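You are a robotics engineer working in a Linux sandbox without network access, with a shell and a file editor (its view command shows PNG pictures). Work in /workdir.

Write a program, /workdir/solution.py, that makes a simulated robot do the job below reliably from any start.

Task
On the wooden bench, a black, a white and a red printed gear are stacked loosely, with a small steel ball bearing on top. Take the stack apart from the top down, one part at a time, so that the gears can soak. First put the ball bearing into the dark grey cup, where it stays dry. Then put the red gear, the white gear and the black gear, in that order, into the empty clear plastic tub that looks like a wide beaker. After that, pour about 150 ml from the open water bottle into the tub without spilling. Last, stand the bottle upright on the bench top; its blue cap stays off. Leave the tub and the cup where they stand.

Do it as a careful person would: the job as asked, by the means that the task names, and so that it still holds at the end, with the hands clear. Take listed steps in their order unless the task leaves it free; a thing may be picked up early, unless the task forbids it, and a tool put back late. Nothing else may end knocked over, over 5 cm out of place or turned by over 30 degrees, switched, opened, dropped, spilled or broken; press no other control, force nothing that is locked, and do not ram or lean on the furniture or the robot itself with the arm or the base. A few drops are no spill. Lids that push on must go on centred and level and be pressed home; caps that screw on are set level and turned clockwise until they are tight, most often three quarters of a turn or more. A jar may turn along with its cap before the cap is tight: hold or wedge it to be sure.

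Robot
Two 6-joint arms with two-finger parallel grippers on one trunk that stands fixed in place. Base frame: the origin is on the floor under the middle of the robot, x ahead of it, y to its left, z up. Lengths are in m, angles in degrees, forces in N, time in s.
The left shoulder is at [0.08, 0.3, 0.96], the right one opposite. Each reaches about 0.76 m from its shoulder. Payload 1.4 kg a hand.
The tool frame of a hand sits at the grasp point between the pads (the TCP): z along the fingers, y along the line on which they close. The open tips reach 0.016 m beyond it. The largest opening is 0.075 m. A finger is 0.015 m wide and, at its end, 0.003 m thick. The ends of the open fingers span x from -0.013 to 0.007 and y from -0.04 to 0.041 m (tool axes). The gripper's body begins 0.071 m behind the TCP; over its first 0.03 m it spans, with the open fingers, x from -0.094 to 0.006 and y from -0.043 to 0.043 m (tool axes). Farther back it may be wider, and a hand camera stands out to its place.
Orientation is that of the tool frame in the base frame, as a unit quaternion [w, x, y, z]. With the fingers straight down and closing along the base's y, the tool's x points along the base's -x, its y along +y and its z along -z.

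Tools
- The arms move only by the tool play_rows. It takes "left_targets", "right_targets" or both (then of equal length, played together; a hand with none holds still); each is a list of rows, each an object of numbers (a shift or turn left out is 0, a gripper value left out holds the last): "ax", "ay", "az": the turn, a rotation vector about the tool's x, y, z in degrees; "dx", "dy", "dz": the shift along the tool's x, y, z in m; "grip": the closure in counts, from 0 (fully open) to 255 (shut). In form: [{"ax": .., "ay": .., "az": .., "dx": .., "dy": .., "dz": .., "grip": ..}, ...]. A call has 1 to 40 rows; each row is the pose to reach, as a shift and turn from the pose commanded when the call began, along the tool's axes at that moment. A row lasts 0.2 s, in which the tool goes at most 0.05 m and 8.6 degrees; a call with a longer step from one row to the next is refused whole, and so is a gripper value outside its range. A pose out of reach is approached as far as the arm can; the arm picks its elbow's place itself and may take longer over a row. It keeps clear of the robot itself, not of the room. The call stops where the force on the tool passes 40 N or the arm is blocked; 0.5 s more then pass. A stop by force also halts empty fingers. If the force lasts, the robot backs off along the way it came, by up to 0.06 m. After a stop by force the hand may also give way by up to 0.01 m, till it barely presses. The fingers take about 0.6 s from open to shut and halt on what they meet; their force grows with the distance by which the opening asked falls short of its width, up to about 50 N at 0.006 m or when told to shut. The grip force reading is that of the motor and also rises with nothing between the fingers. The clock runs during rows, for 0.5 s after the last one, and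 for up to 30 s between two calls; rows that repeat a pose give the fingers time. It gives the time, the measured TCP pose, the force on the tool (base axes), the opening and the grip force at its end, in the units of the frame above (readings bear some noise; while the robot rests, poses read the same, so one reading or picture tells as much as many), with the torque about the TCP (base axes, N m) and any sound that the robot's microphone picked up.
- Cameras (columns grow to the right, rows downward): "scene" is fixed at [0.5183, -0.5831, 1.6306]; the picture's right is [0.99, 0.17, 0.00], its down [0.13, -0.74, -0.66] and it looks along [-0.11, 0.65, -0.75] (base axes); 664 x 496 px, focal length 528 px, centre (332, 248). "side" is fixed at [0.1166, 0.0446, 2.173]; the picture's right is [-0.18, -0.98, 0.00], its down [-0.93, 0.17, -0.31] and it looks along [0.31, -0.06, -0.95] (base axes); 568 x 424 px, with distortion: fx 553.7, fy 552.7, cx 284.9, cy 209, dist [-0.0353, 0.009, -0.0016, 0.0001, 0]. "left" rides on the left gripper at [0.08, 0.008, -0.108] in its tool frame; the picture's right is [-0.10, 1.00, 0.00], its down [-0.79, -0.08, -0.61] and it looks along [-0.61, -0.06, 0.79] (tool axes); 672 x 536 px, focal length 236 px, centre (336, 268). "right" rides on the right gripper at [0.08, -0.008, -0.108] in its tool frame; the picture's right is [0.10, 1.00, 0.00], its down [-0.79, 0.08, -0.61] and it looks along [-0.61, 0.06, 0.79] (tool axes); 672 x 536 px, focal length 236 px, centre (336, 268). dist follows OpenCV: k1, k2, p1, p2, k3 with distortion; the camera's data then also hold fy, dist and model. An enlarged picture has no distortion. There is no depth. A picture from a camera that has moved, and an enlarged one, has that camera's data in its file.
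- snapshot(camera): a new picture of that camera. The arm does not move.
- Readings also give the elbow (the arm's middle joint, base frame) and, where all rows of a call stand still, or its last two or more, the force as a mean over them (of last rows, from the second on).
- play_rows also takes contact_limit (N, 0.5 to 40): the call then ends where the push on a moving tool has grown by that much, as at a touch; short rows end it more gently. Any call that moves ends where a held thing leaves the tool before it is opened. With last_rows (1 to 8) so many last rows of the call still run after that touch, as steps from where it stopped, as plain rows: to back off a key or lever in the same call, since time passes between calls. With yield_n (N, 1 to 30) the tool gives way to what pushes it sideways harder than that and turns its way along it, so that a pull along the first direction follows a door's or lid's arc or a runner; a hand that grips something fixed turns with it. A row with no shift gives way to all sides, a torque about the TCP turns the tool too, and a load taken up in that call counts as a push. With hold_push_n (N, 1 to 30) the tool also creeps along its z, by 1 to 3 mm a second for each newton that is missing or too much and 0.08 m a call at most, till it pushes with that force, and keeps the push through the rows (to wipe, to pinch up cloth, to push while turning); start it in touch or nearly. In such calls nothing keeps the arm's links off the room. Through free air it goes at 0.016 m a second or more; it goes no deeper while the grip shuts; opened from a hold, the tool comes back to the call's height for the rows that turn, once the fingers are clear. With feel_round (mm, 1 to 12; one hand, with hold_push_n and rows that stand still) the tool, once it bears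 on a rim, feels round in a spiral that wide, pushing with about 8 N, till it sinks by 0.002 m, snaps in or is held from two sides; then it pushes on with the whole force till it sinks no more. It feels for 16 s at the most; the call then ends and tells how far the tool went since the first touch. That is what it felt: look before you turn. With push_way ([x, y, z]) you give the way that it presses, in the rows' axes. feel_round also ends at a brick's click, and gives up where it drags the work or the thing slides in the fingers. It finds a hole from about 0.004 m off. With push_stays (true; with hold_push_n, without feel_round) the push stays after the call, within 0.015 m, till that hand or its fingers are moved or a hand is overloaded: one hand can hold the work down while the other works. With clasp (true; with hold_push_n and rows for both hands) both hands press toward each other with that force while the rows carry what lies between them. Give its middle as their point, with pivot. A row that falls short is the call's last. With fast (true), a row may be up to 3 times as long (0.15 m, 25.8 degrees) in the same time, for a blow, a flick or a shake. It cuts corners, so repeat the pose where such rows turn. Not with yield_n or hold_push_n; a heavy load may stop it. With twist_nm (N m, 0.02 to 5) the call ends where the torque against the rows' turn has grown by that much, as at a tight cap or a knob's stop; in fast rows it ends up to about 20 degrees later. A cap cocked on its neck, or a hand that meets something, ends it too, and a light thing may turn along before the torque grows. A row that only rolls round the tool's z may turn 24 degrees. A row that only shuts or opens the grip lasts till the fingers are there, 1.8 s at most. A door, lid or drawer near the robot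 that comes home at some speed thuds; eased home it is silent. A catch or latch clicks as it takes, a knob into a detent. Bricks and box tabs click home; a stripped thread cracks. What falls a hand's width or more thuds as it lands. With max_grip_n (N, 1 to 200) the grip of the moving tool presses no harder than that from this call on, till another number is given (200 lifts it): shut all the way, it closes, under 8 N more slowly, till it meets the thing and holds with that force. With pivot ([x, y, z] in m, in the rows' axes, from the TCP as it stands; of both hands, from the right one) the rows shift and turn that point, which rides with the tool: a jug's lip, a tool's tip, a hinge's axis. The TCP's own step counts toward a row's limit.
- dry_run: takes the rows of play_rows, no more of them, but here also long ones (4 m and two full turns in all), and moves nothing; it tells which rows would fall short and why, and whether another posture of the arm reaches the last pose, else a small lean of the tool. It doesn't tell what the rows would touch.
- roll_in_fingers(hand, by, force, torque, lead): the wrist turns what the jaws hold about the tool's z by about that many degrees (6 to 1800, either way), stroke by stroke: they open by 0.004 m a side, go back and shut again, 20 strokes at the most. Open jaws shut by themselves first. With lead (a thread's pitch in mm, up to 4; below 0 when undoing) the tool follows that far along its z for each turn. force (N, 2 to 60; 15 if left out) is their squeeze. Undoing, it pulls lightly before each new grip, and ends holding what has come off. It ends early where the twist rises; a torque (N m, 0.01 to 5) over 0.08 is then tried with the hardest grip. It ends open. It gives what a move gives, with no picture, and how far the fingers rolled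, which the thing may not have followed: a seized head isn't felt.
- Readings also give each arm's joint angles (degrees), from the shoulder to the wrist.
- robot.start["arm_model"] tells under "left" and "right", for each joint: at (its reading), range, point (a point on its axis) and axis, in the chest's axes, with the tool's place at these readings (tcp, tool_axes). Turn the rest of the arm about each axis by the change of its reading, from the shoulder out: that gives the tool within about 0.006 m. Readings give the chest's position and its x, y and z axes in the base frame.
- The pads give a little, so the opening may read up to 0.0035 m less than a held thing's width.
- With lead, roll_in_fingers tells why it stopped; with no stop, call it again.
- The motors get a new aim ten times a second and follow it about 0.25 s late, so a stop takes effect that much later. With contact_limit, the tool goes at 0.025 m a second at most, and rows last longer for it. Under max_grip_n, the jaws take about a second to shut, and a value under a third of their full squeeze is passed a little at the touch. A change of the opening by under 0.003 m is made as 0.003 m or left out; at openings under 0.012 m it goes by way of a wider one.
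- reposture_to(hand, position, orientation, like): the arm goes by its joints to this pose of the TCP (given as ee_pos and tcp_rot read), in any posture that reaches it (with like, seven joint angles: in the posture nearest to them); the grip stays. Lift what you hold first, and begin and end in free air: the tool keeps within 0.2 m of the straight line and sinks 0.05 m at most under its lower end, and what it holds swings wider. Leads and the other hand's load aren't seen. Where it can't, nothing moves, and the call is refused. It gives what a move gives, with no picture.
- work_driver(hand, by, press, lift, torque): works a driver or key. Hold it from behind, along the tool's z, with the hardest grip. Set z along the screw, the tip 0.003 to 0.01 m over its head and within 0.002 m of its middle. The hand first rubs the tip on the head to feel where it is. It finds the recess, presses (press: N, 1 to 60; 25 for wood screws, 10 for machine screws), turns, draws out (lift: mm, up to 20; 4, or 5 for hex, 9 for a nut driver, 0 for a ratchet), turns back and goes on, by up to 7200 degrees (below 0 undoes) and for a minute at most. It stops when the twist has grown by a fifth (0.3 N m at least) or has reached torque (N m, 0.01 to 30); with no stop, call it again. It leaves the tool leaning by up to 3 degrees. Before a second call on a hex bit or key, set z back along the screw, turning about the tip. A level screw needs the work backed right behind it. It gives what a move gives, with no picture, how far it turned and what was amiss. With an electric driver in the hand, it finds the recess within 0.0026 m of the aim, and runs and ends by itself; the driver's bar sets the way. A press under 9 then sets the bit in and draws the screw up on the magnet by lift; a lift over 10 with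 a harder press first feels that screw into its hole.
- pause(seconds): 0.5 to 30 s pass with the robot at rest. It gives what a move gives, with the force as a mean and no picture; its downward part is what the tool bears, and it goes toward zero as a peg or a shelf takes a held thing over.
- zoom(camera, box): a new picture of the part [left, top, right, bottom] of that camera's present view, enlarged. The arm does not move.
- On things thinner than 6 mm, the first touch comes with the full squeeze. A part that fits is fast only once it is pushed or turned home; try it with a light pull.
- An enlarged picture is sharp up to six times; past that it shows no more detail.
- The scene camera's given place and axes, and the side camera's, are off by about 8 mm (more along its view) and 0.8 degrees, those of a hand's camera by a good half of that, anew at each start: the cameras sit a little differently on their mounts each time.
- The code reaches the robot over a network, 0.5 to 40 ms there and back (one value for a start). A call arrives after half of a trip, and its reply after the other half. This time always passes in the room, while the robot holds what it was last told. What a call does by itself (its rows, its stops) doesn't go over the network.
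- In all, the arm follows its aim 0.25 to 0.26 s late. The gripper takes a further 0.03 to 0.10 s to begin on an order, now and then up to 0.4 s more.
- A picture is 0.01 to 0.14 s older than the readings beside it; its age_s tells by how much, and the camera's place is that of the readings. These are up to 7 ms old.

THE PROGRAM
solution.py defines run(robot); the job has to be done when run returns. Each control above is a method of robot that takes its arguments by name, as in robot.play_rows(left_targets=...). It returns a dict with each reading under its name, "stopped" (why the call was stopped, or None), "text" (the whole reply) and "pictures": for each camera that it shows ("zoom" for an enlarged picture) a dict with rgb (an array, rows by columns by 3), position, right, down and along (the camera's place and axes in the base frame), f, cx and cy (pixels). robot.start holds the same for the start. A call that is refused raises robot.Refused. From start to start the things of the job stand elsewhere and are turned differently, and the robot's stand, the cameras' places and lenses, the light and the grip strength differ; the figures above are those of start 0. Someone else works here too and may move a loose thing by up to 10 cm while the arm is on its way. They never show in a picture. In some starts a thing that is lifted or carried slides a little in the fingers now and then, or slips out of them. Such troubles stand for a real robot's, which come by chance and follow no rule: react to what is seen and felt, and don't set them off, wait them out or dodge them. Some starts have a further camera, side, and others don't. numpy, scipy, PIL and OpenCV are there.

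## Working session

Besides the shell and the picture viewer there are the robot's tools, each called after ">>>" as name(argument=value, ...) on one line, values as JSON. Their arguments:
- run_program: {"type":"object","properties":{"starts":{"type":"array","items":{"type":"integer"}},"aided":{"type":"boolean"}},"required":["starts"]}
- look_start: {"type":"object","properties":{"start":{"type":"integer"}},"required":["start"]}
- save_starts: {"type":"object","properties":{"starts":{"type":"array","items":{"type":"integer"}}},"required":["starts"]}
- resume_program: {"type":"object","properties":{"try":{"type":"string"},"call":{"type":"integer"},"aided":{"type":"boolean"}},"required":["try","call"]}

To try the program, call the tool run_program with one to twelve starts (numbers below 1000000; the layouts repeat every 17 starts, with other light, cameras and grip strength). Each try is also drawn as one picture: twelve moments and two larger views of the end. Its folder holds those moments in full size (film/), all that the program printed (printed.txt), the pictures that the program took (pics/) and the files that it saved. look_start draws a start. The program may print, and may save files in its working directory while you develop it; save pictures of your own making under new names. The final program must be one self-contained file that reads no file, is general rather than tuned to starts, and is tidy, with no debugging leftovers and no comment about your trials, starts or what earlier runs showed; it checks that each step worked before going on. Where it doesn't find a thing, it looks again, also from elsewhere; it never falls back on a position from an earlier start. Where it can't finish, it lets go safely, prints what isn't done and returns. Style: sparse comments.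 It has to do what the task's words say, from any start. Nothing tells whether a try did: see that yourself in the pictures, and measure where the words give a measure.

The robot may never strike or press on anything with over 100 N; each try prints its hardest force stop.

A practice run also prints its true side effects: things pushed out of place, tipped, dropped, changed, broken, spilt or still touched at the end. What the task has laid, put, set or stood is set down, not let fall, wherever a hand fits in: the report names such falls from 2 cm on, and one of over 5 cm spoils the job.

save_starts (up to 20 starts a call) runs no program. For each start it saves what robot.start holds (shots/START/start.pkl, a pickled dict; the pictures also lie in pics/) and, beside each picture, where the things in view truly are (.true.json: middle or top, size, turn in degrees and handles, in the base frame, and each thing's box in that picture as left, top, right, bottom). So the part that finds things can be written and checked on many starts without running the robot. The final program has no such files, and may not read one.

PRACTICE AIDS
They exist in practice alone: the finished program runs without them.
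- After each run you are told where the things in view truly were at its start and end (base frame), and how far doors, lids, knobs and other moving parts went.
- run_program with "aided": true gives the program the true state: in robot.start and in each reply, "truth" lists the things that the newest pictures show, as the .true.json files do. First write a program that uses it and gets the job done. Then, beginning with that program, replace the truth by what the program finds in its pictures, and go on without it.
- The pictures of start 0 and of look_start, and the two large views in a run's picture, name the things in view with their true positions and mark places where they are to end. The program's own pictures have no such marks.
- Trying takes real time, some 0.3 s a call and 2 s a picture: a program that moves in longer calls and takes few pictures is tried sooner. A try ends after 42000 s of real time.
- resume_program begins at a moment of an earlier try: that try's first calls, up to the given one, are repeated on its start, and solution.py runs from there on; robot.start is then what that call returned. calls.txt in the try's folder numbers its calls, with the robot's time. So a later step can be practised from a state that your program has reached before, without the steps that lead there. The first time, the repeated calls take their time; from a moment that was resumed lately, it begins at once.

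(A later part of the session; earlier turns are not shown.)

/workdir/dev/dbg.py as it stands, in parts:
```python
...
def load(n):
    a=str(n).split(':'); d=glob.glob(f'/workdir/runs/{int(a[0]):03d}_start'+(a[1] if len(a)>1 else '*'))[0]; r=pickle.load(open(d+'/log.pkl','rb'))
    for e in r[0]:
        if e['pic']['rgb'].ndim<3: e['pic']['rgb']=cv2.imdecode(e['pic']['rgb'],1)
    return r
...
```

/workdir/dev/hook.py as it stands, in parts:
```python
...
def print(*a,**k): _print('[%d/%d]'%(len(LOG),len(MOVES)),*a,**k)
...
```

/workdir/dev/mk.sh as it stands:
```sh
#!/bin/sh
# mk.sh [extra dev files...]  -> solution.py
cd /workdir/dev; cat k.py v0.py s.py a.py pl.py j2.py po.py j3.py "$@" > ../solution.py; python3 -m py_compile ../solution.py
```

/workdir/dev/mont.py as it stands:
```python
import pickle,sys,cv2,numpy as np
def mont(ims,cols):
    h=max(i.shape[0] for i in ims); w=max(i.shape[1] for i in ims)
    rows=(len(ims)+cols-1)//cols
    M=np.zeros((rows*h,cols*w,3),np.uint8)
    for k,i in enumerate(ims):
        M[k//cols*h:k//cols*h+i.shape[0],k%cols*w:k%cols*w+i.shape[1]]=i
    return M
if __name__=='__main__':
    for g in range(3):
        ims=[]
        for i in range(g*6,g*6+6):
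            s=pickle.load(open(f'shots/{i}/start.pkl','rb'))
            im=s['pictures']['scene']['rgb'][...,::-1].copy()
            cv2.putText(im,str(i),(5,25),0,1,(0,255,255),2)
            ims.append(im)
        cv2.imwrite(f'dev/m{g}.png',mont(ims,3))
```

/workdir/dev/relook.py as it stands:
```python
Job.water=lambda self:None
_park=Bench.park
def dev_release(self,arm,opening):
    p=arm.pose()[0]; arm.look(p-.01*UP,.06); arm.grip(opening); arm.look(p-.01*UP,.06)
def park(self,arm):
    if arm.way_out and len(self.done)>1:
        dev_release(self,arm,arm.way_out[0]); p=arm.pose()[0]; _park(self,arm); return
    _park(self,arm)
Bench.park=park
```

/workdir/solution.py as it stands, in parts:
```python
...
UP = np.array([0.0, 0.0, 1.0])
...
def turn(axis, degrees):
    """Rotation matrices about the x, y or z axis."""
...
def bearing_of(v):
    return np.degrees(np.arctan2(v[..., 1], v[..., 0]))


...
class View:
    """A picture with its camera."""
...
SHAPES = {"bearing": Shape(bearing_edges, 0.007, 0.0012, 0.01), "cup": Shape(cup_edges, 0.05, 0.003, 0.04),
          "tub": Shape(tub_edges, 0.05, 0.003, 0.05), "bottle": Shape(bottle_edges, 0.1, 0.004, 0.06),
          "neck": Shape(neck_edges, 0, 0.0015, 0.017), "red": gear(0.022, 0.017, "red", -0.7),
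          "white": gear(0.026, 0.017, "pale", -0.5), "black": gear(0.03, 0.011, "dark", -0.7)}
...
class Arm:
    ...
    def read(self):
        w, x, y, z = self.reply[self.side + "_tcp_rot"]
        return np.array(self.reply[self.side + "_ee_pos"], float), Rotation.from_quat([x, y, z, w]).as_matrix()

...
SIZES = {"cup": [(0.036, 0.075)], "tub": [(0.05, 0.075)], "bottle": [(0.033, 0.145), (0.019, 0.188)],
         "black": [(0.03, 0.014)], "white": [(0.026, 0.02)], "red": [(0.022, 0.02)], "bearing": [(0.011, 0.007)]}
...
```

>>> run_program(starts=[51,53], aided=true)

```text
start 51: the program ran to its end; ended at 192 s after 138 calls; force stops 0; side effects: none; picture: runs/021_start51/film.png
truly, at the start (base frame, m): ball bearing middle [0.54, -0.03, 0.907], turned -90.0 degrees; grey bead cup middle [0.502, 0.136, 0.888], turned -101.0 degrees; red printed gear middle [0.54, -0.03, 0.894], turned -90.0 degrees; clear soak tub middle [0.488, -0.242, 0.888], turned 26.0 degrees; white printed gear middle [0.54, -0.03, 0.874], turned -90.0 degrees; black printed gear middle [0.54, -0.03, 0.857], turned -90.0 degrees; distilled water bottle middle [0.635, -0.195, 0.944], turned -22.0 degrees; finishing bench top top [0.68, 0.11, 0.85], turned -90.0 degrees; lid middle [0.6, -0.38, 0.858], turned -90.0 degrees; tools drawer middle [0.623, 0.36, 0.652], slid to 0.0 (shut 0.0, open 0.38); sponge middle [0.73, 0.24, 0.866]; support scrap middle [0.695, 0.123, 0.86], turned -97.0 degrees; kitchen scale tare button middle [0.714, 0.475, 0.869], slid to -0.0 (shut 0.0, open 0.002); yellow scrap tray middle [0.725, 0.115, 0.87], turned 0.0 degrees; support scrap middle [0.725, 0.115, 0.86], turned -88.0 degrees; support scrap middle [0.755, 0.107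, 0.86], turned -79.0 degrees
truly, at the end (base frame, m): ball bearing middle [0.54, -0.03, 0.907], turned -90.0 degrees; grey bead cup middle [0.502, 0.136, 0.888], turned -101.0 degrees; red printed gear middle [0.54, -0.03, 0.894], turned -90.0 degrees; clear soak tub middle [0.481, -0.24, 0.888], turned 27.0 degrees; white printed gear middle [0.54, -0.03, 0.874], turned -90.0 degrees; black printed gear middle [0.54, -0.03, 0.857], turned -90.0 degrees; distilled water bottle middle [0.635, -0.195, 0.944], turned -22.0 degrees; finishing bench top top [0.68, 0.11, 0.85], turned -90.0 degrees; lid middle [0.6, -0.38, 0.858], turned -90.0 degrees; brass insert of the grey block middle [0.725, -0.18, 0.866], slid to 0.0 (shut 0.0, open 0.006); grey printed block middle [0.725, -0.18, 0.857], turned -90.0 degrees; sanding block middle [0.74, -0.29, 0.865], turned -5.0 degrees; brass insert of the green block middle [0.715, -0.1, 0.866], slid to 0.0 (shut 0.0, open 0.006); green printed block middle [0.715, -0.1, 0.857], turned -90.0 degrees; grey printed cover plate middle [0.73, -0.395, 0.86], turned 0.0 degrees; white filament offcut middle [0.685, -0.46, 0.851], turned -110.0 degrees
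truly, parts that move: tools drawer slides from 0 (shut) to 380 (open) mm: 0 at the start, 0 to 0 on the way, 0 at the end; kitchen scale tare button slides from 0 (shut) to 2 (open) mm: -0 at the start, -0 to -0 on the way, -0 at the end; brass insert of the grey block slides from 0 (shut) to 6 (open) mm: 0 at the start, 0 to 0 on the way, 0 at the end; brass insert of the green block slides from 0 (shut) to 6 (open) mm: 0 at the start, 0 to 0 on the way, 0 at the end; brass insert of the white block slides from 0 (shut) to 6 (open) mm: 0 at the start, 0 to 0 on the way, 0 at the end
[19/15] 25 0.048 z 48.9 -0.1[0. 0.] -3.5[0. 0.] -5.2[-2.1 -0.8] -7.1[-2.   0.2] -6.8[0. 0.]
[27/30] 25 0.056 z 54.3 0.5[0. 0.] -4.0[-1.   0.1] -5.3[-2.   0.2] -5.9[-2.   0.2] -6.5[-1.   0.1]
[35/43] 25 0.064 z 62.5 0.5[0. 0.] -4.5[0. 0.] -5.9[-1.1 -0.9] -7.0[-1.1 -0.9] -7.4[-0.1 -1. ]
[43/54] 42 0.048 z 58.5 -0.3[0.1 1. ] -3.8[-0.9  1.1] -5.1[-1.8  2.2] -6.7[-3.9  1.5] -8.4[-4.9  1.6]
[51/65] 42 0.056 z 62.9 -0.1[0. 0.] -2.0[0.1 1. ] -5.4[-0.9  1.1] -6.6[-0.9  1.1] -7.0[-1.9  1.2]
[59/78] 42 0.064 z 67.4 -0.3[0. 0.] -3.6[0. 0.] -4.9[0. 0.] -5.3[0. 0.] -5.7[ 1.  -0.1]
[59/79] cpu 9 clock 192

start 53: the program ran to its end; ended at 206 s after 144 calls; force stops 0; side effects: none; picture: runs/021_start53/film.png
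truly, at the start (base frame, m): ball bearing middle [0.54, 0.02, 0.907], turned -90.0 degrees; grey bead cup middle [0.513, 0.23, 0.888], turned -148.0 degrees; red printed gear middle [0.54, 0.02, 0.894], turned -90.0 degrees; clear soak tub middle [0.478, -0.169, 0.888], turned -103.0 degrees; white printed gear middle [0.54, 0.02, 0.874], turned -90.0 degrees; black printed gear middle [0.54, 0.02, 0.857], turned -90.0 degrees; distilled water bottle middle [0.588, -0.179, 0.944], turned 171.0 degrees; finishing bench top top [0.68, 0.16, 0.85], turned -90.0 degrees; lid middle [0.6, -0.33, 0.858], turned -90.0 degrees; support scrap middle [0.695, 0.173, 0.86], turned -97.0 degrees; sponge middle [0.73, 0.29, 0.866]; grey printed cover plate middle [0.73, -0.345, 0.86], turned 0.0 degrees; tools drawer middle [0.623, 0.41, 0.652], slid to 0.0 (shut 0.0, open 0.38); sanding block middle [0.74, -0.24, 0.865], turned -5.0 degrees; yellow scrap tray middle [0.725, 0.165, 0.87], turned 0.0 degrees; support scrap middle [0.725, 0.165, 0.86], turned -88.0 degrees
truly, at the end (base frame, m): ball bearing middle [0.54, 0.02, 0.907], turned -90.0 degrees; grey bead cup middle [0.513, 0.23, 0.888], turned -148.0 degrees; red printed gear middle [0.54, 0.02, 0.894], turned -90.0 degrees; clear soak tub middle [0.476, -0.181, 0.888], turned -106.0 degrees; white printed gear middle [0.54, 0.02, 0.874], turned -90.0 degrees; black printed gear middle [0.54, 0.02, 0.857], turned -90.0 degrees; distilled water bottle middle [0.588, -0.179, 0.944], turned 171.0 degrees; finishing bench top top [0.68, 0.16, 0.85], turned -90.0 degrees; lid middle [0.6, -0.33, 0.858], turned -90.0 degrees; grey printed block middle [0.725, -0.13, 0.857], turned -90.0 degrees; sanding block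 middle [0.74, -0.24, 0.865], turned -5.0 degrees; brass insert of the green block middle [0.715, -0.05, 0.866], slid to 0.0 (shut 0.0, open 0.006); green printed block middle [0.715, -0.05, 0.857], turned -90.0 degrees; grey printed cover plate middle [0.73, -0.345, 0.86], turned 0.0 degrees; white filament offcut middle [0.685, -0.41, 0.851], turned -110.0 degrees; white printed block middle [0.72, 0.03, 0.857], turned -90.0 degrees
truly, parts that move: tools drawer slides from 0 (shut) to 380 (open) mm: 0 at the start, 0 to 0 on the way, 0 at the end; brass insert of the green block slides from 0 (shut) to 6 (open) mm: 0 at the start, 0 to 0 on the way, 0 at the end; dryer dial turns from -35 (shut) to 35 (open) degrees: -35 at the start, -35 to -35 on the way, -35 at the end; insert press switch turns from -35 (shut) to 35 (open) degrees: -35 at the start, -35 to -35 on the way, -35 at the end; brass insert of the white block slides from 0 (shut) to 6 (open) mm: 0 at the start, 0 to 0 on the way, 0 at the end
[21/14] 25 0.048 z 48.9 -0.7[0. 0.] -5.1[-0.6 -1.9] -6.4[-1.5 -1.6] -7.6[-1.5 -1.6] -7.6[-0.6 -1.9]
[29/31] 25 0.056 z 54.3 -0.7[-1.3 -0.7] -3.8[-1.3 -0.7] -5.1[-2.2 -0.4] -5.4[-2.2 -0.4] -5.8[-0.3 -1. ]
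[37/45] 25 0.064 z 62.5 0.8[0. 0.] -2.8[-0.3 -1. ] -5.5[-1.5 -1.6] -6.7[-1.3 -0.7] -6.6[-0.3 -1. ]
[45/59] 42 0.048 z 58.5 -0.7[0. 0.] -4.4[0. 0.] -5.6[-1.5 -1.6] -6.9[-3.8 -2. ] -8.1[-3.8 -2. ]
[53/70] 42 0.056 z 62.9 -0.1[0. 0.] -2.8[-0.3 -1. ] -5.1[-0.9 -2.9] -5.8[-0.9 -2.9] -6.0[-0.6 -1.9]
[61/82] 42 0.064 z 67.4 -0.3[0. 0.] -3.8[-0.9 -2.9] -4.6[-0.9 -2.9] -5.0[-0.2 -4.1] -5.3[ 1.  -3.5]
[61/83] cpu 9 clock 206
```

```bash
cd /workdir/dev; ./mk.sh hook.py; cat > t25.py <<'E'
import sys
exec(open('/workdir/solution.py').read().split('# ---- dev hook')[0].split('Job.water=')[0]); exec(open('/workdir/dev/dbg.py').read())
np.set_printoptions(precision=1,suppress=True,linewidth=200,sign=' ')
N={'red':'red printed gear','white':'white printed gear','black':'black printed gear','tub':'clear soak tub'}
def rd(r,h):
    w,x,y,z=r[h+'_tcp_rot']; return np.array(r[h+'_ee_pos']),Rotation.from_quat([x,y,z,w]).as_matrix()
res={}
for run in sys.argv[1:]:
    L,M=load(run)[:2]
    for n in('red','white','black'):
        i=[i for i,e in enumerate(L) if e['tag']=='put '+n][-1]; e=L[i]; _,_,f,A,s=e['fits'][0]; T=e['T']; h=e['cam']
        H=turn(2,bearing_of(rd(e['read'],h)[1][:,2])); tt=np.r_[T[N['tub']]['centre'][:2],.85]
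        def rel(P): return (P-f)@A
        tk=[x for x in L if x['tag']=='take '+n][-1]; _,_,g,B,_=tk['fits'][0]; hh=SIZES[n][0][1]/2
        v0,v1=View(tk['pic']),View(e['pic']); mid=g+SHAPES[n].middle*B[:,2]+(hh-SHAPES[n].middle)*UP
        shut=[m for m in M if m[3]=='take '+n and 'max_grip_n' in m[1]][-1][2]; d=rd(shut,h)[0]-rd(tk['read'],h)[0]
        pred=v1.eye+((mid-d-v0.eye)@v0.axes.T)@v1.axes
        res.setdefault(n+' take',[]).append((rel(pred)-(np.array(T[N[n]]['centre'])-tt))@H*1000)
        for x in L[i+1:i+3]:
            if x['tag'].startswith('see_'):
                m,_,g,B,s=x['fits'][0]; mid=g+SIZES[m][0][1]/2*B[:,2]; true=np.array(T[N[m]]['centre'])-tt
                if x['tag'].startswith('see_pile'):
                    if T[N[m]].get('tilt',0)>3: continue
                    ey=rel(View(x['pic']).eye); r=rel(g+SHAPES[m].middle*B[:,2])-ey; lv=ey+r*(true[2]-.0015-ey[2])/r[2]+.0015*UP
                    res.setdefault(m+' pile on level',[]).append(np.r_[((lv-true)@H*1000)[:2],s*10])
                res.setdefault(m+' '+x['tag'][4:8],[]).append((rel(mid)-true)@H*1000)
for k,v in sorted(res.items()): v=np.array(v); print('%-20s'%k,len(v),'mean',v.mean(0),'sd',v.std(0))
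E
python t25.py 17:51 17:55 17:56 17:57 17:63 17:65 18:51 18:55 18:57
```

```text
black held           9 mean [ 3.1  0.2 -1. ] sd [ 2.5  1.2  3. ]
black take           9 mean [ 4.3  0.4 -1.6] sd [ 2.   2.1  3.8]
red held             9 mean [ 1.8 -0.3 -1.5] sd [ 1.2  0.8  0.8]
red pile             9 mean [-1.  -0.   0.9] sd [ 2.3  0.7  2.8]
red pile on level    9 mean [ 0.4 -0.   3. ] sd [ 2.7  0.7  0.3]
red take             9 mean [ 1.3 -0.2 -1.6] sd [ 2.1  1.1  1.1]
white held           9 mean [ 1.   0.6 -1.4] sd [ 2.6  1.   3.3]
white pile           4 mean [-0.7  1.4  2.6] sd [ 8.   1.6  8.5]
white pile on level  4 mean [ 3.1  0.9  2.7] sd [ 5.2  1.   0.3]
white take           9 mean [ 0.7 -0.1 -1.5] sd [ 3.6  0.9  3. ]
```

```bash
cd /workdir/dev; cat mk.sh; wc -l k.py v0.py s.py a.py pl.py j2.py po.py j3.py hook.py relook.py nopour.py; cat k.py v0.py
```

```text
#!/bin/sh
# mk.sh [extra dev files...]  -> solution.py
cd /workdir/dev; cat k.py v0.py s.py a.py pl.py j2.py po.py j3.py "$@" > ../solution.py; python3 -m py_compile ../solution.py
  189 k.py
  179 v0.py
   47 s.py
  179 a.py
   58 pl.py
  164 j2.py
   73 po.py
  285 j3.py
   54 hook.py
    9 relook.py
    2 nopour.py
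 1239 total
"""Take the gear stack apart, put the gears to soak and pour 150 ml of water on them."""
import cv2
import numpy as np
from scipy import ndimage
from scipy.optimize import least_squares
from scipy.spatial.transform import Rotation

BENCH = 0.85
UP = np.array([0.0, 0.0, 1.0])
OPEN = 0.075


# ---------------------------------------------------------------- geometry

def turn(axis, degrees):
    """Rotation matrices about the x, y or z axis."""
    a = np.radians(np.asarray(degrees, float))
    i, j = (axis + 1) % 3, (axis + 2) % 3
    m = np.zeros(a.shape + (3, 3))
    m[..., axis, axis] = 1
    m[..., i, i] = m[..., j, j] = np.cos(a)
    m[..., j, i], m[..., i, j] = np.sin(a), -np.sin(a)
    return m


def rotation(vector):
    return Rotation.from_rotvec(vector, degrees=True).as_matrix()


def rotvec(matrix):
    return Rotation.from_matrix(matrix).as_rotvec(degrees=True)


def facing(heading, tilt):
    """Tool axes with a level closing line and the fingers leaning forward from straight down."""
    return turn(2, heading) @ turn(1, 180 - np.asarray(tilt, float))


def norm(v):
    return np.linalg.norm(v, axis=-1)


def unit(v):
    return v / np.maximum(norm(v), 1e-12)[..., None]


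def bearing_of(v):
    return np.degrees(np.arctan2(v[..., 1], v[..., 0]))


def choices(*ranges):
    return [a.ravel() for a in np.meshgrid(*ranges, indexing="ij")]


def place(p, R, points):
    """Tool-frame points in the base frame, for one pose or many."""
    return p[..., None, :] + points @ np.swapaxes(R, -1, -2)


# ---------------------------------------------------------------- the arm's body

UPPER, FORE, FORE_BEND, WRIST = 0.264, 0.2522, 13.76, 0.074
WRIST_TO_TCP = np.array([0.044, 0.0, 0.1663])
LOW = np.array([-140.0, -84, 30, -85, -84, -114])
HIGH = np.array([140.0, 114, 170, 85, 84, 114])
TIP = np.array([0.0, 0.0, 0.016])

FINGER_EDGE = np.array(
    [(6, z) for z in (16, 8, 0, *range(-6, -40, -3), -45, -55, -66)] + list(np.linspace((-6, 16), (-51, -36), 18))
    + [(-62, -43), (-78, -49), (-95, -52), (-95, -68), (-20, -30), (-20, -55), (-50, -60)]) / 1000
PALM = np.array(
    [(x, y, -76, 14) for x in (-84, -58, -30, -4) for y in (-34, 0, 34)]
    + [(-44, 0, z, 32) for z in (-105, -130, -155, -180)] + [(-83, 0, -97, 20)]
    + [(x, 0, -116, 12) for x in (0, 17, 34, 51, 68)] + [(87, 0, -116, 26)]) / 1000


def finger_points(opening):
    x, z = FINGER_EDGE.T
    thick = np.interp(z, [-0.055, -0.014, 0.016], [0.025, 0.0075, 0.003])
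    return np.concatenate([np.c_[x, s * (opening / 2 + t), z] for s in (-1, 1) for t in (0 * thick, thick)])


def shoulder(side):
    return np.array([0.06, 0.3 if side == "left" else -0.3, 0.96])


def joints_for(side, p, R):
    """Joint angles for tool poses, and how far (degrees) they stay inside their ranges."""
    w = p - R @ WRIST_TO_TCP - shoulder(side)
    a1 = bearing_of(w)
    m = turn(2, -a1) @ R
    a5 = -np.degrees(np.arcsin(np.clip(m[..., 1, 2], -1, 1)))
    a6 = np.degrees(np.arctan2(m[..., 1, 0], m[..., 1, 1]))
    pitch = (np.degrees(np.arctan2(m[..., 0, 2], m[..., 2, 2])) + 60) % 360 - 60
    x = norm(w[..., :2]) - 0.02 - WRIST * np.sin(np.radians(pitch))
    z = w[..., 2] - WRIST * np.cos(np.radians(pitch))
    c = (x * x + z * z - UPPER ** 2 - FORE ** 2) / (2 * UPPER * FORE)
    bend = np.arccos(np.clip(c, -1, 1))
    a2 = np.degrees(np.arctan2(x, z) - np.arctan2(FORE * np.sin(bend), UPPER + FORE * np.cos(bend)))
    a3 = np.degrees(bend) + FORE_BEND
    q = np.stack([a1, a2, a3, pitch - a2 - a3, a5, a6], -1)
    return q, np.minimum(q - LOW, HIGH - q).min(-1)


def chain(side, q):
    """Elbow, wrist joint, wrist centre, wrist axes and the tool's pose at these joint angles."""
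    yaw = turn(2, q[..., 0])
    elbow = shoulder(side) + 0.02 * yaw[..., 0] + UPPER * (yaw @ turn(1, q[..., 1]))[..., 2]
    joint = elbow + FORE * (yaw @ turn(1, q[..., 1] + q[..., 2] - FORE_BEND))[..., 2]
    axes = yaw @ turn(1, q[..., 1:4].sum(-1))
    centre = joint + WRIST * axes[..., 2]
    R = axes @ turn(0, q[..., 4]) @ turn(2, q[..., 5])
    return elbow, joint, centre, axes, centre + R @ WRIST_TO_TCP, R


def tool_pose(side, q):
    return chain(side, q)[4:]


def arm_balls(side, q):
    """Centres and radii of balls that cover the arm up to the fingers' roots."""
    elbow, joint, centre, axes, p, R = chain(side, q)
    links = [elbow + t * (joint - elbow) for t in (0.0, 0.3, 0.55, 0.8, 1.0)]
    links += [centre - d * axes[..., 0] for d in (0.055, 0.08)] + [(joint + centre) / 2 - 0.03 * axes[..., 0]]
    radii = np.r_[0.05, 0.045, 0.045, 0.045, 0.048, 0.038, 0.038, 0.04, PALM[:, 3]]
    return np.concatenate([np.stack(links, -2), place(p, R, PALM[:, :3])], -2), radii


def gap_to_posts(points, radii, posts):
    """Least distance from balls to upright cylinders (x, y, radius, top)."""
    gap = np.full(points.shape[:-2], 1.0)
    for x, y, r, top in posts:
        out = np.hypot(points[..., 0] - x, points[..., 1] - y) - r
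        over = points[..., 2] - top
        d = np.where((out > 0) & (over > 0), np.hypot(out, over), np.maximum(out, over))
        gap = np.minimum(gap, (d - radii).min(-1))
    return gap


def gap_to_balls(points, radii, others, other_radii):
    squares = (points ** 2).sum(-1)[..., None] + (others ** 2).sum(-1) - 2 * points @ others.T
    return (np.sqrt(np.maximum(squares, 0)) - radii[:, None] - other_radii).min((-2, -1))


def line(q0, q1, step=2.0):
    n = int(np.ceil(np.abs(q1 - q0).max() / step)) + 1
    return np.linspace(q0, q1, max(n, 2))


def route(side, q0, q1, gap, need=0.02):
    """A short joint path with room around it; gap(q) gives the room at many postures."""
    rng = np.random.default_rng(0)
    ends = gap(np.array([q0, q1]))

    def cost(a, b):
        q = line(a, b, 2.5)
        p = tool_pose(side, q)[0]
        floor = np.full(len(q), need)
        for end, room in zip((q0, q1), ends):
            floor = np.minimum(floor, room - 0.002 + 0.15 * norm(p - tool_pose(side, end)[0]))
        room = gap(q)
        if (room < floor).any():
            return np.inf
        length = norm(np.diff(p, axis=0)) + norm(np.diff(q, axis=0)) * 0.001
        return (length * (1 + (0.05 / np.maximum(room[1:], 0.008)) ** 2)).sum() + 0.03

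    best, path = cost(q0, q1), [q0, q1]
    if gap(line(q0, q1)).min() > 0.05:
        return path
    for spread in (12.0, 25.0, 40.0):
        mix = np.clip(rng.uniform(-0.3, 1.3, (400, 1)), 0, 1)
        vias = q0 + mix * (q1 - q0) + rng.normal(size=(400, 6)) * spread * [0.7, 1, 1, 1, 0.5, 0.5]
        vias = np.clip(vias, LOW, HIGH)
        vias = vias[gap(vias) > need + 0.01][:70]
        there = np.array([cost(q0, v) for v in vias])
        back = np.array([cost(v, q1) for v in vias])
        for i in np.argsort(there)[:7]:
            for j in np.argsort(back)[:7]:
                if there[i] + back[j] < best:
                    total = there[i] + cost(vias[i], vias[j]) + back[j]
                    if total < best:
                        best, path = total, [q0, vias[i], vias[j], q1]
        for v, total in zip(vias, there + back):
            if total < best:
                best, path = total, [q0, v, q1]
        if np.isfinite(best):
            return path
    return None

# ---------------------------------------------------------------- pictures

def smooth(image, sigma):
    return cv2.GaussianBlur(image.astype(np.float32), (0, 0), sigma)


class View:
    """A picture with its camera."""

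    def __init__(self, picture):
        self.rgb = picture["rgb"]
        self.eye = np.array(picture["position"], float)
        self.axes = np.array([picture["right"], picture["down"], picture["along"]], float)
        self.f, self.centre = picture["f"], np.array([picture["cx"], picture["cy"]])
        self.size = np.array(self.rgb.shape[1::-1])
        self.layers = {}

    def pixel(self, points):
        d = (points - self.eye) @ self.axes.T
        return self.centre + self.f * d[..., :2] / np.maximum(d[..., 2:], 1e-3)

    def ray(self, pixels):
        d = (pixels - self.centre) / self.f
        return unit(d @ self.axes[:2] + self.axes[2])

    def layer(self, name, blur):
        """A blurred log-colour channel. The layer haze is warm where wood shows, bare or through clear plastic."""
        key = name, round(max(blur, 0.7), 1)
        if not self.layers:
            r, g, b = np.moveaxis(np.log(smooth(self.rgb, 0.6) + 8), 2, 0)
            self.layers = {"warm": r - b, "red": r - g, "light": g, "pale": b, "dark": -r}
        if key not in self.layers and name == "haze":
            wood = self.wood()
            image = smooth(self.layers["warm"] * wood, key[1]) / np.maximum(smooth(wood, key[1]), 1e-3)
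            self.layers[key] = np.where(wood, image, np.float32("nan"))
        elif key not in self.layers:
            self.layers[key] = smooth(self.layers[name], key[1])
        return self.layers[key]

    def wood(self):
        if "wood" not in self.layers:
            warm = self.layer("warm", 1.2)
            brown = np.abs(self.layer("red", 1.2) - 0.39 * warm) < 0.09
            usual = np.percentile(np.r_[warm[brown & (warm > 0.38)], 0.6], 65)
            mask = brown & (warm > 0.47 * usual) & (warm < 1.35 * usual)
            self.layers["wood"] = ndimage.binary_erosion(mask, iterations=2, border_value=1)
        return self.layers["wood"]

    def sample(self, image, points):
        uv = (self.pixel(points) - 0.5).astype(np.float32)
        flat = uv.reshape(-1, uv.shape[-2], 2)
        return cv2.remap(image, flat, None, cv2.INTER_LINEAR, borderMode=cv2.BORDER_CONSTANT,
                         borderValue=np.nan).reshape(uv.shape[:-1])


def ring(radius, z, start=0, end=360, n=48):
    """Points and tangents of an arc; angle 0 faces the camera."""
    a = np.radians(start + (end - start) * (np.arange(n) + 0.5) / n)
    return np.c_[radius * np.cos(a), radius * np.sin(a), z + 0 * a], np.c_[-np.sin(a), np.cos(a), 0 * a]


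def flanks(eye, low, high, n=12):
    """The two outlines of a cone between (radius, z) low and high, and the angle at which they lie."""
    slope = (high[0] - low[0]) / (high[1] - low[1])
    a = np.arccos(np.clip((low[0] + slope * (eye[2] - low[1])) / eye[0], -1, 1))
    r, z = np.linspace(low, high, 2 * n + 1)[1::2].T
    points = np.concatenate([np.c_[r * np.cos(a), s * r * np.sin(a), z] for s in (1, -1)])
    tangents = np.concatenate([np.tile([slope * np.cos(a), s * slope * np.sin(a), 1], (n, 1)) for s in (1, -1)])
    return (points, tangents), np.degrees(a)


def edge(eye, curve, layer, step, across=None, rough=0.0):
    """A curve across which a layer rises by about step, outwards or along the direction across."""
    points, tangents = curve
    n = unit(np.cross(tangents, points - eye))
    out = points * [1, 1, 0] if across is None else across
    return points, n * np.sign((n * out).sum(-1))[:, None], layer, step, rough


class Shape:
    """Edges of a round thing that stands on its origin; build(eye) lists them for a camera in its x-z plane."""

    def __init__(self, build, middle, grain, size):
        self.build, self.middle, self.grain, self.size = build, middle, grain, size

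    def rate(self, view, middles, axes, width):
        """How well the edges lie on the picture's, for many poses; about 0.4 for a good fit."""
        to_eye = ((view.eye - middles)[:, None] @ axes)[:, 0]
        R = axes @ turn(2, bearing_of(to_eye))
        feet = middles - self.middle * axes[..., 2]
        eye = np.array([norm(to_eye[:, :2]).mean(), 0, to_eye[:, 2].mean() + self.middle])
        scale = view.f / norm(to_eye).mean()
        width = max(width, 1.0 / scale)
        total, count = 0, 0
        for points, n, layer, step, rough in self.build(eye):
            span = max(width, rough)
            image = view.layer(layer, 0.6 * span * scale)
            rise = (view.sample(image, place(feet, R, points + span * n))
                    - view.sample(image, place(feet, R, points - span * n))) / step
            total, count = total + np.nan_to_num(rise / (1 + np.abs(rise))).sum(-1), count + len(points)
        return total / count


def climb(score, start, spread, widths, n=128, rounds=5):
    """Cross-entropy search from coarse to fine; score(x, width) rates many rows at once."""
    rng = np.random.default_rng(0)
    mean, cov = np.array(start, float), np.diag(np.square(spread, dtype=float))
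    for width in widths:
        for _ in range(rounds):
            x = rng.multivariate_normal(mean, cov, n, method="eigh")
            x[0] = mean
            best = x[np.argsort(-score(x, width))[:n // 8]]
            d = best - mean
            mean, cov = best.mean(0), 0.6 * d.T @ d / len(d) + 0.4 * cov
        cov = 1.5 * cov
    return mean, float(score(mean[None], widths[-1])[0])


def peaks(points, scores, apart, count):
    chosen = []
    for i in np.argsort(-scores):
        if all(norm(points[i] - points[j]) > apart for j in chosen):
            chosen.append(i)
            if len(chosen) == count:
                break
    return chosen


def locate(view, shape, foot, axes=np.eye(3), reach=0.02, depth=0.01, lean=3.0, tries=3):
    """Fits a shape near a guess. Gives its foot, its axes and the fit's score."""
    middle = foot + shape.middle * axes[:, 2]
    ray = unit(middle - view.eye)
    across = unit(np.cross(ray, view.axes[1]))
    frame = np.array([across, np.cross(ray, across), ray])
    distance = norm(middle - view.eye)

    def poses(x):
        middles = view.eye + (1 + x[:, 2:3] / distance) * (x[:, :2] @ frame[:2] + distance * ray)
        return middles, axes @ turn(0, x[:, 3]) @ turn(1, x[:, 4])

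    def score(x, width):
        doubt = (x[:, 2] / depth) ** 2 + (x[:, 3] ** 2 + x[:, 4] ** 2) / lean ** 2
        return shape.rate(view, *poses(x), width) - 0.001 * doubt

    grain = max(shape.grain, distance / view.f)
    ticks = np.arange(-int(reach / grain), int(reach / grain) + 1) * grain
    deep = min(grain * distance / shape.size, depth)
    grid = np.stack(np.meshgrid(ticks, ticks, [0, -deep, deep] if deep < depth else [0], 0, 0), -1).reshape(-1, 5)
    widths = grain / np.array([1, 2, 4, 8])
    spread = [grain / 2, grain / 2, deep, lean * 0.7, lean * 0.7]
    fits = [climb(score, grid[i], spread, widths[:2], 64, 4)
            for i in peaks(grid[:, :2], score(grid, grain), 2.5 * grain, tries)]
    x, best = climb(score, max(fits, key=lambda fit: fit[1])[0], np.array(spread) / 2, widths[1:])
    middles, leaned = poses(x[None])
    return middles[0] - shape.middle * leaned[0, :, 2], leaned[0], best


def on_level(view, shape, guess, reach, depth, lean):
    """Fits a shape that stands as high as the guess. Gives the fit's score and the foot."""
    foot, axes, fit = locate(view, shape, guess, reach=reach, depth=depth, lean=lean)
    ray = foot + shape.middle * axes[:, 2] - view.eye
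    return fit, view.eye + ray * (guess[2] + shape.middle - view.eye[2]) / ray[2] - shape.middle * UP


def search(view, shape, z, count=3):
    """The likeliest feet of a shape that stands at this height anywhere on the front of the bench."""
    feet, scores = [], []
    for x, y in zip(*choices((0.36, 0.57), np.arange(-0.48, 0.4, 0.16))):
        grain = max(shape.grain, 1.2 * norm(view.eye - [x + 0.1, y + 0.08, z]) / view.f)
        tile = np.c_[(*choices(np.arange(x, x + 0.21, grain), np.arange(y, y + 0.16, grain), [z]),)]
        uv = view.pixel(tile + shape.middle * UP)
        tile = tile[((uv > 0) & (uv < view.size)).all(-1)]
        if len(tile):
            feet.append(tile)
            scores.append(shape.rate(view, tile + shape.middle * UP, np.eye(3)[None], 0.7 * grain))
    if not feet:
        return []
    feet, scores = np.concatenate(feet), np.concatenate(scores)
    return [feet[i] for i in peaks(feet, scores, shape.size / 2, count)]
```

```bash
cd /workdir/dev; cat s.py a.py
```

```text
# ---------------------------------------------------------------- the things

def bearing_edges(eye):
    return [edge(eye, ring(0.0088, 0.007), "light", 1), edge(eye, ring(0.0064, 0.007, n=32), "dark", 1),
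            edge(eye, ring(0.011, 0.007, 90, 270, 24), "warm", 0.5)]


def cup_edges(eye):
    sides, a = flanks(eye, (0.0315, 0), (0.035, 0.075))
    return [edge(eye, sides, "warm", 0.4), edge(eye, ring(0.035, 0.075, a, 360 - a, 36), "warm", 0.4),
            edge(eye, ring(0.0315, 0, -a, a, 24), "warm", 0.4), edge(eye, ring(0.0328, 0.075, -80, 80, 32), "light", 0.5)]


def tub_edges(eye):
    sides, a = flanks(eye, (0.0415, 0.003), (0.049, 0.075))
    return [edge(eye, ring(0.049, 0.075, n=96), "haze", 0.05), edge(eye, sides, "haze", 0.05),
            edge(eye, ring(0.0384, 0.003, n=48), "haze", 0.04)]


def bottle_edges(eye):
    sides, a = flanks(eye, (0.033, 0.038), (0.033, 0.1135), 20)
    lower, band, upper = (ring(0.033, z, 8 - a, a - 8, 24) for z in (0.038, 0.102, 0.1135))
    return [edge(eye, sides, "warm", 0.3), edge(eye, lower, "light", 0.3, UP), edge(eye, band, "warm", -0.7, UP),
            edge(eye, upper, "warm", 0.7, UP), edge(eye, ring(0.0163, 0.1705), "warm", 0.7)]


def neck_edges(eye):
    band, upper = (ring(0.033, z, -65, 65, 20) for z in (-0.0685, -0.057))
    return [edge(eye, ring(0.016, 0, -110, 110), "warm", 0.7), edge(eye, band, "warm", -0.7, UP), edge(eye, upper, "warm", 0.7, UP)]


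def gear(radius, height, layer, step):
    def edges(eye):
        sides, a = flanks(eye, (radius - 0.0003, 0.001), (radius - 0.0003, height - 0.001))
        return [edge(eye, sides, layer, step, rough=0.0005),
                edge(eye, ring(radius - 0.002, height, a, 360 - a, 28), layer, step, rough=0.0012),
                edge(eye, ring(radius - 0.002, 0, -a, a, 28), layer, step, rough=0.0012)]
    return Shape(edges, height / 2, 0.0025, radius)


SHAPES = {"bearing": Shape(bearing_edges, 0.007, 0.0012, 0.01), "cup": Shape(cup_edges, 0.05, 0.003, 0.04),
          "tub": Shape(tub_edges, 0.05, 0.003, 0.05), "bottle": Shape(bottle_edges, 0.1, 0.004, 0.06),
          "neck": Shape(neck_edges, 0, 0.0015, 0.017), "red": gear(0.022, 0.017, "red", -0.7),
          "white": gear(0.026, 0.017, "pale", -0.5), "black": gear(0.03, 0.011, "dark", -0.7)}
LEAST_FIT = {"cup": 0.2, "tub": 0.1, "bottle": 0.17, "red": 0.2, "white": 0.25, "black": 0.25, "bearing": 0.15}


# ---------------------------------------------------------------- the arm

SLACK = np.array([0.15, 0.6, 0.3, 0.26, 0.22, 0.2])
WIGGLE = np.outer([1.6, -1.6, 1.6, -1.6, 1.2, -1.2, 0.7, -0.7, 0, 0], [0.25, 0.9, -0.55, 0.45, 0.35, 0.3])


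class Trouble(Exception):
    """A step can't go on as planned."""


class Slipped(Trouble):
    """The held thing has left the fingers."""


class Lost(Trouble):
    """A thing isn't seen where it was."""


class Moved(Trouble):
    """A thing is seen some way from where it was."""


def zoom_on(robot, camera, view, point, radius):
    """An enlarged picture of the ball of this radius round a point."""
    half = np.clip(view.f * radius / norm(point - view.eye) / view.size[1], 1 / 12, 0.5) * view.size
    middle = np.clip(view.pixel(point), half, view.size - half)
    box = np.clip(np.round([middle - half, middle + half]), 0, view.size).astype(int)
    return View(robot.zoom(camera=camera, box=box.ravel().tolist())["pictures"]["zoom"])


class Scene:
    """The fixed camera."""

    def __init__(self, robot):
        self.robot, self.camera, self.offset = robot, View(robot.start["pictures"]["scene"]), np.zeros(3)

    def look(self, point, radius):
        return zoom_on(self.robot, "scene", self.camera, point, radius)


def sweep(p0, R0, p1, R1, n=24):
    t = np.linspace(0, 1, n)[:, None]
    return p0 + t * (p1 - p0), R0 @ rotation(t * rotvec(R0.T @ R1))


class Arm:
    """One arm. Its poses are the readings, turned by the lean that its camera last found."""

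    def __init__(self, robot, side):
        self.robot, self.side, self.reply = robot, side, robot.start
        self.aim = p, R = self.read()
        self.slack, self.lean, self.shift, self.offset = np.zeros(6), np.eye(3), np.zeros(3), np.zeros(3)
        self.sag, self.goal, self.home, self.way_out = np.zeros(6), np.zeros(6), None, None
        self.load = np.zeros((0, 4))
        self.camera = View(robot.start["pictures"][side])
        self.eye, self.eye_axes = (self.camera.eye - p) @ R, self.camera.axes @ R

    def read(self):
        w, x, y, z = self.reply[self.side + "_tcp_rot"]
        return np.array(self.reply[self.side + "_ee_pos"], float), Rotation.from_quat([x, y, z, w]).as_matrix()

    def pose(self):
        p, R = self.read()
        return p, self.lean @ R

    def posture(self):
        return joints_for(self.side, *self.pose())[0]

    def width(self):
        return self.reply[self.side + "_gripper_width"]

    def balls(self, q):
        """Balls that cover the arm and what it carries."""
        balls, radii = arm_balls(self.side, q)
        return np.concatenate([balls, place(*tool_pose(self.side, q), self.load[:, :3])], -2), np.r_[radii, self.load[:, 3]]

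    def play(self, rows, **options):
        try:
            self.reply = self.robot.play_rows(**{self.side + "_targets": rows}, **options)
        except self.robot.Refused as refusal:
            return str(refusal)
        return self.reply["stopped"] or ("out of reach" in self.reply["text"] and "out of reach")

    def follow(self, qs, pace=1.0, gain=1.0, fine=False, **options):
        """Runs along a joint path, leading each joint by its sag, which is learnt with this gain, and by its slack.

        A fine move ends with a fading wiggle that frees the joints from their friction.
        """
        here = joints_for(self.side, *self.read())[0]
        sag = np.clip(joints_for(self.side, *self.aim)[0] - here - SLACK * self.slack, -7, 7)
        self.sag, self.goal = self.sag + gain * (sag - self.sag), self.goal + gain * (here - self.goal)
        p, R = tool_pose(self.side, np.array(qs))
        qs = np.r_[[self.goal], joints_for(self.side, p, self.lean.T @ R)[0]]
        p, R = tool_pose(self.side, qs)
        steps = np.maximum(norm(np.diff(p, axis=0)) / 0.03, norm(rotvec(np.swapaxes(R[:-1], 1, 2) @ R[1:])) / 6)
        way = np.r_[0, np.cumsum(steps + 1e-9)]
        t = np.linspace(0, 1, int(np.ceil(1.3 * way[-1] / pace)) + 1)[1:]
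        aims = []
        for q in np.array([np.interp(way[-1] * (0.4 * t + 0.6 * t * t * (3 - 2 * t)), way, q) for q in qs.T]).T:
            self.slack, self.goal = np.clip(self.slack + (q - self.goal) / 0.15, -1, 1), q
            aims.append(tool_pose(self.side, q + self.sag + SLACK * self.slack))
        if fine:
            self.slack, aims = np.zeros(6), aims[:-1] + list(zip(*tool_pose(self.side, self.goal + self.sag + WIGGLE)))
        for k in range(0, len(aims), 40):
            p0, R0 = self.aim
            rows = [dict(zip(("dx", "dy", "dz", "ax", "ay", "az"), np.r_[(p - p0) @ R0, rotvec(R0.T @ R)].tolist()))
                    for p, R in aims[k:k + 40]]
            self.aim = aims[k + len(rows) - 1]
            stopped = self.play(rows, **options)
            if stopped:
                self.aim = self.read()
                raise (Slipped if "held thing" in stopped else Trouble)(f"the {self.side} arm was stopped: {stopped}")

    def slide(self, p, R=None, pace=1.0, **options):
        """Moves in a straight line."""
        p0, R0 = self.pose()
        self.follow(joints_for(self.side, *sweep(p0, R0, p, R0 if R is None else R))[0], pace, **options)

    def settle(self, p, R, within=0.001, pace=0.5, tries=5):
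        for _ in range(tries):
            p0, R0 = self.pose()
            if norm(p - p0) < within and norm(rotvec(R0.T @ R)) < 800 * within:
                break
            self.slide(p, R, pace, gain=1.0 if self.slack.any() else 0.6, fine=True)

    def grip(self, opening, **options):
        self.play([{"grip": int(round(255 * (1 - np.clip(opening / OPEN, 0, 1))))}], **options)
        return self.width()

    def mounted(self, view, p, R):
        view.eye, view.axes = p + R @ (self.eye - self.shift), self.eye_axes @ R.T
        return view

    def look(self, point, radius):
        view = zoom_on(self.robot, self.side, self.mounted(self.camera, *self.pose()), point, radius)
        R = view.axes.T @ self.eye_axes
        return self.mounted(view, view.eye - R @ self.eye, self.lean @ R)

    def find_fingers(self):
        """Finds how the camera sits on its mount from the fingers' edges."""
        p, R = self.pose()
        view = self.mounted(self.look(p + R @ [0, 0, 0.005], 0.05), np.zeros(3), np.eye(3))
        points, normals = [], []
        for s in (-1, 1):
            y = s * self.width() / 2
            for a, b, out, n in (((-0.008, y, 0.0134), (-0.0276, y, -0.012), (0, -s, 0), 16),
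                                 ((0.0065, y + s * 0.0027, 0.015), (0.0065, y + s * 0.0076, -0.012), (0, s, 0), 16),
                                 ((0.0065, y + s * 0.0005, 0.016), (0.0065, y + s * 0.002, 0.016), (1, 0, 1), 5)):
                normal = unit(np.cross(np.subtract(b, a), a - view.eye))
                points += list(np.linspace(a, b, n))
                normals += n * [normal * np.sign(normal @ out)]
        points, normals = np.array(points), np.array(normals)

        def score(x, width):
            at, blur = x[:, None] + points, 4 * width * view.f
            rise = sum(view.sample(image, at + width * normals) - view.sample(image, at - width * normals)
                       for image in (view.layer("light", blur), view.layer("warm", blur))) / 0.8
            return np.nan_to_num(rise / (1 + np.abs(rise))).mean(-1)

        grid = np.stack(np.meshgrid(*3 * [np.arange(-7, 8) * 0.002]), -1).reshape(-1, 3) - self.shift
        shift, fit = climb(score, grid[np.argmax(score(grid, 0.002))], 3 * [0.001], (0.001, 0.0005, 0.00025))
        if fit > 0.2:
            self.shift = self.shift + shift
        return fit

    def measure(self, shape, guess, reach, depth=0.012, lean=2.0, trust=(0.6, 0.6), least=0.17):
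        """Locates an upright thing and learns from its axis how the hand leans, in roll and in pitch."""
        view = self.look(guess + shape.middle * UP, 1.4 * shape.size + reach)
        foot, axes, fit = locate(view, shape, guess, reach=reach, depth=depth, lean=lean)
        middle = foot + shape.middle * axes[:, 2]
        if fit < least or norm(middle - shape.middle * UP - guess) > 1.5 * reach + depth:
            return None
        p, error = self.read()[0], np.degrees(np.cross(axes[:, 2], UP))
        pitch = (error @ view.axes[0]) * view.axes[0]
        fix = rotation(trust[0] * (error - pitch) + trust[1] * pitch)
        self.lean = fix @ self.lean
        return p + fix @ (middle - p) - shape.middle * UP
```

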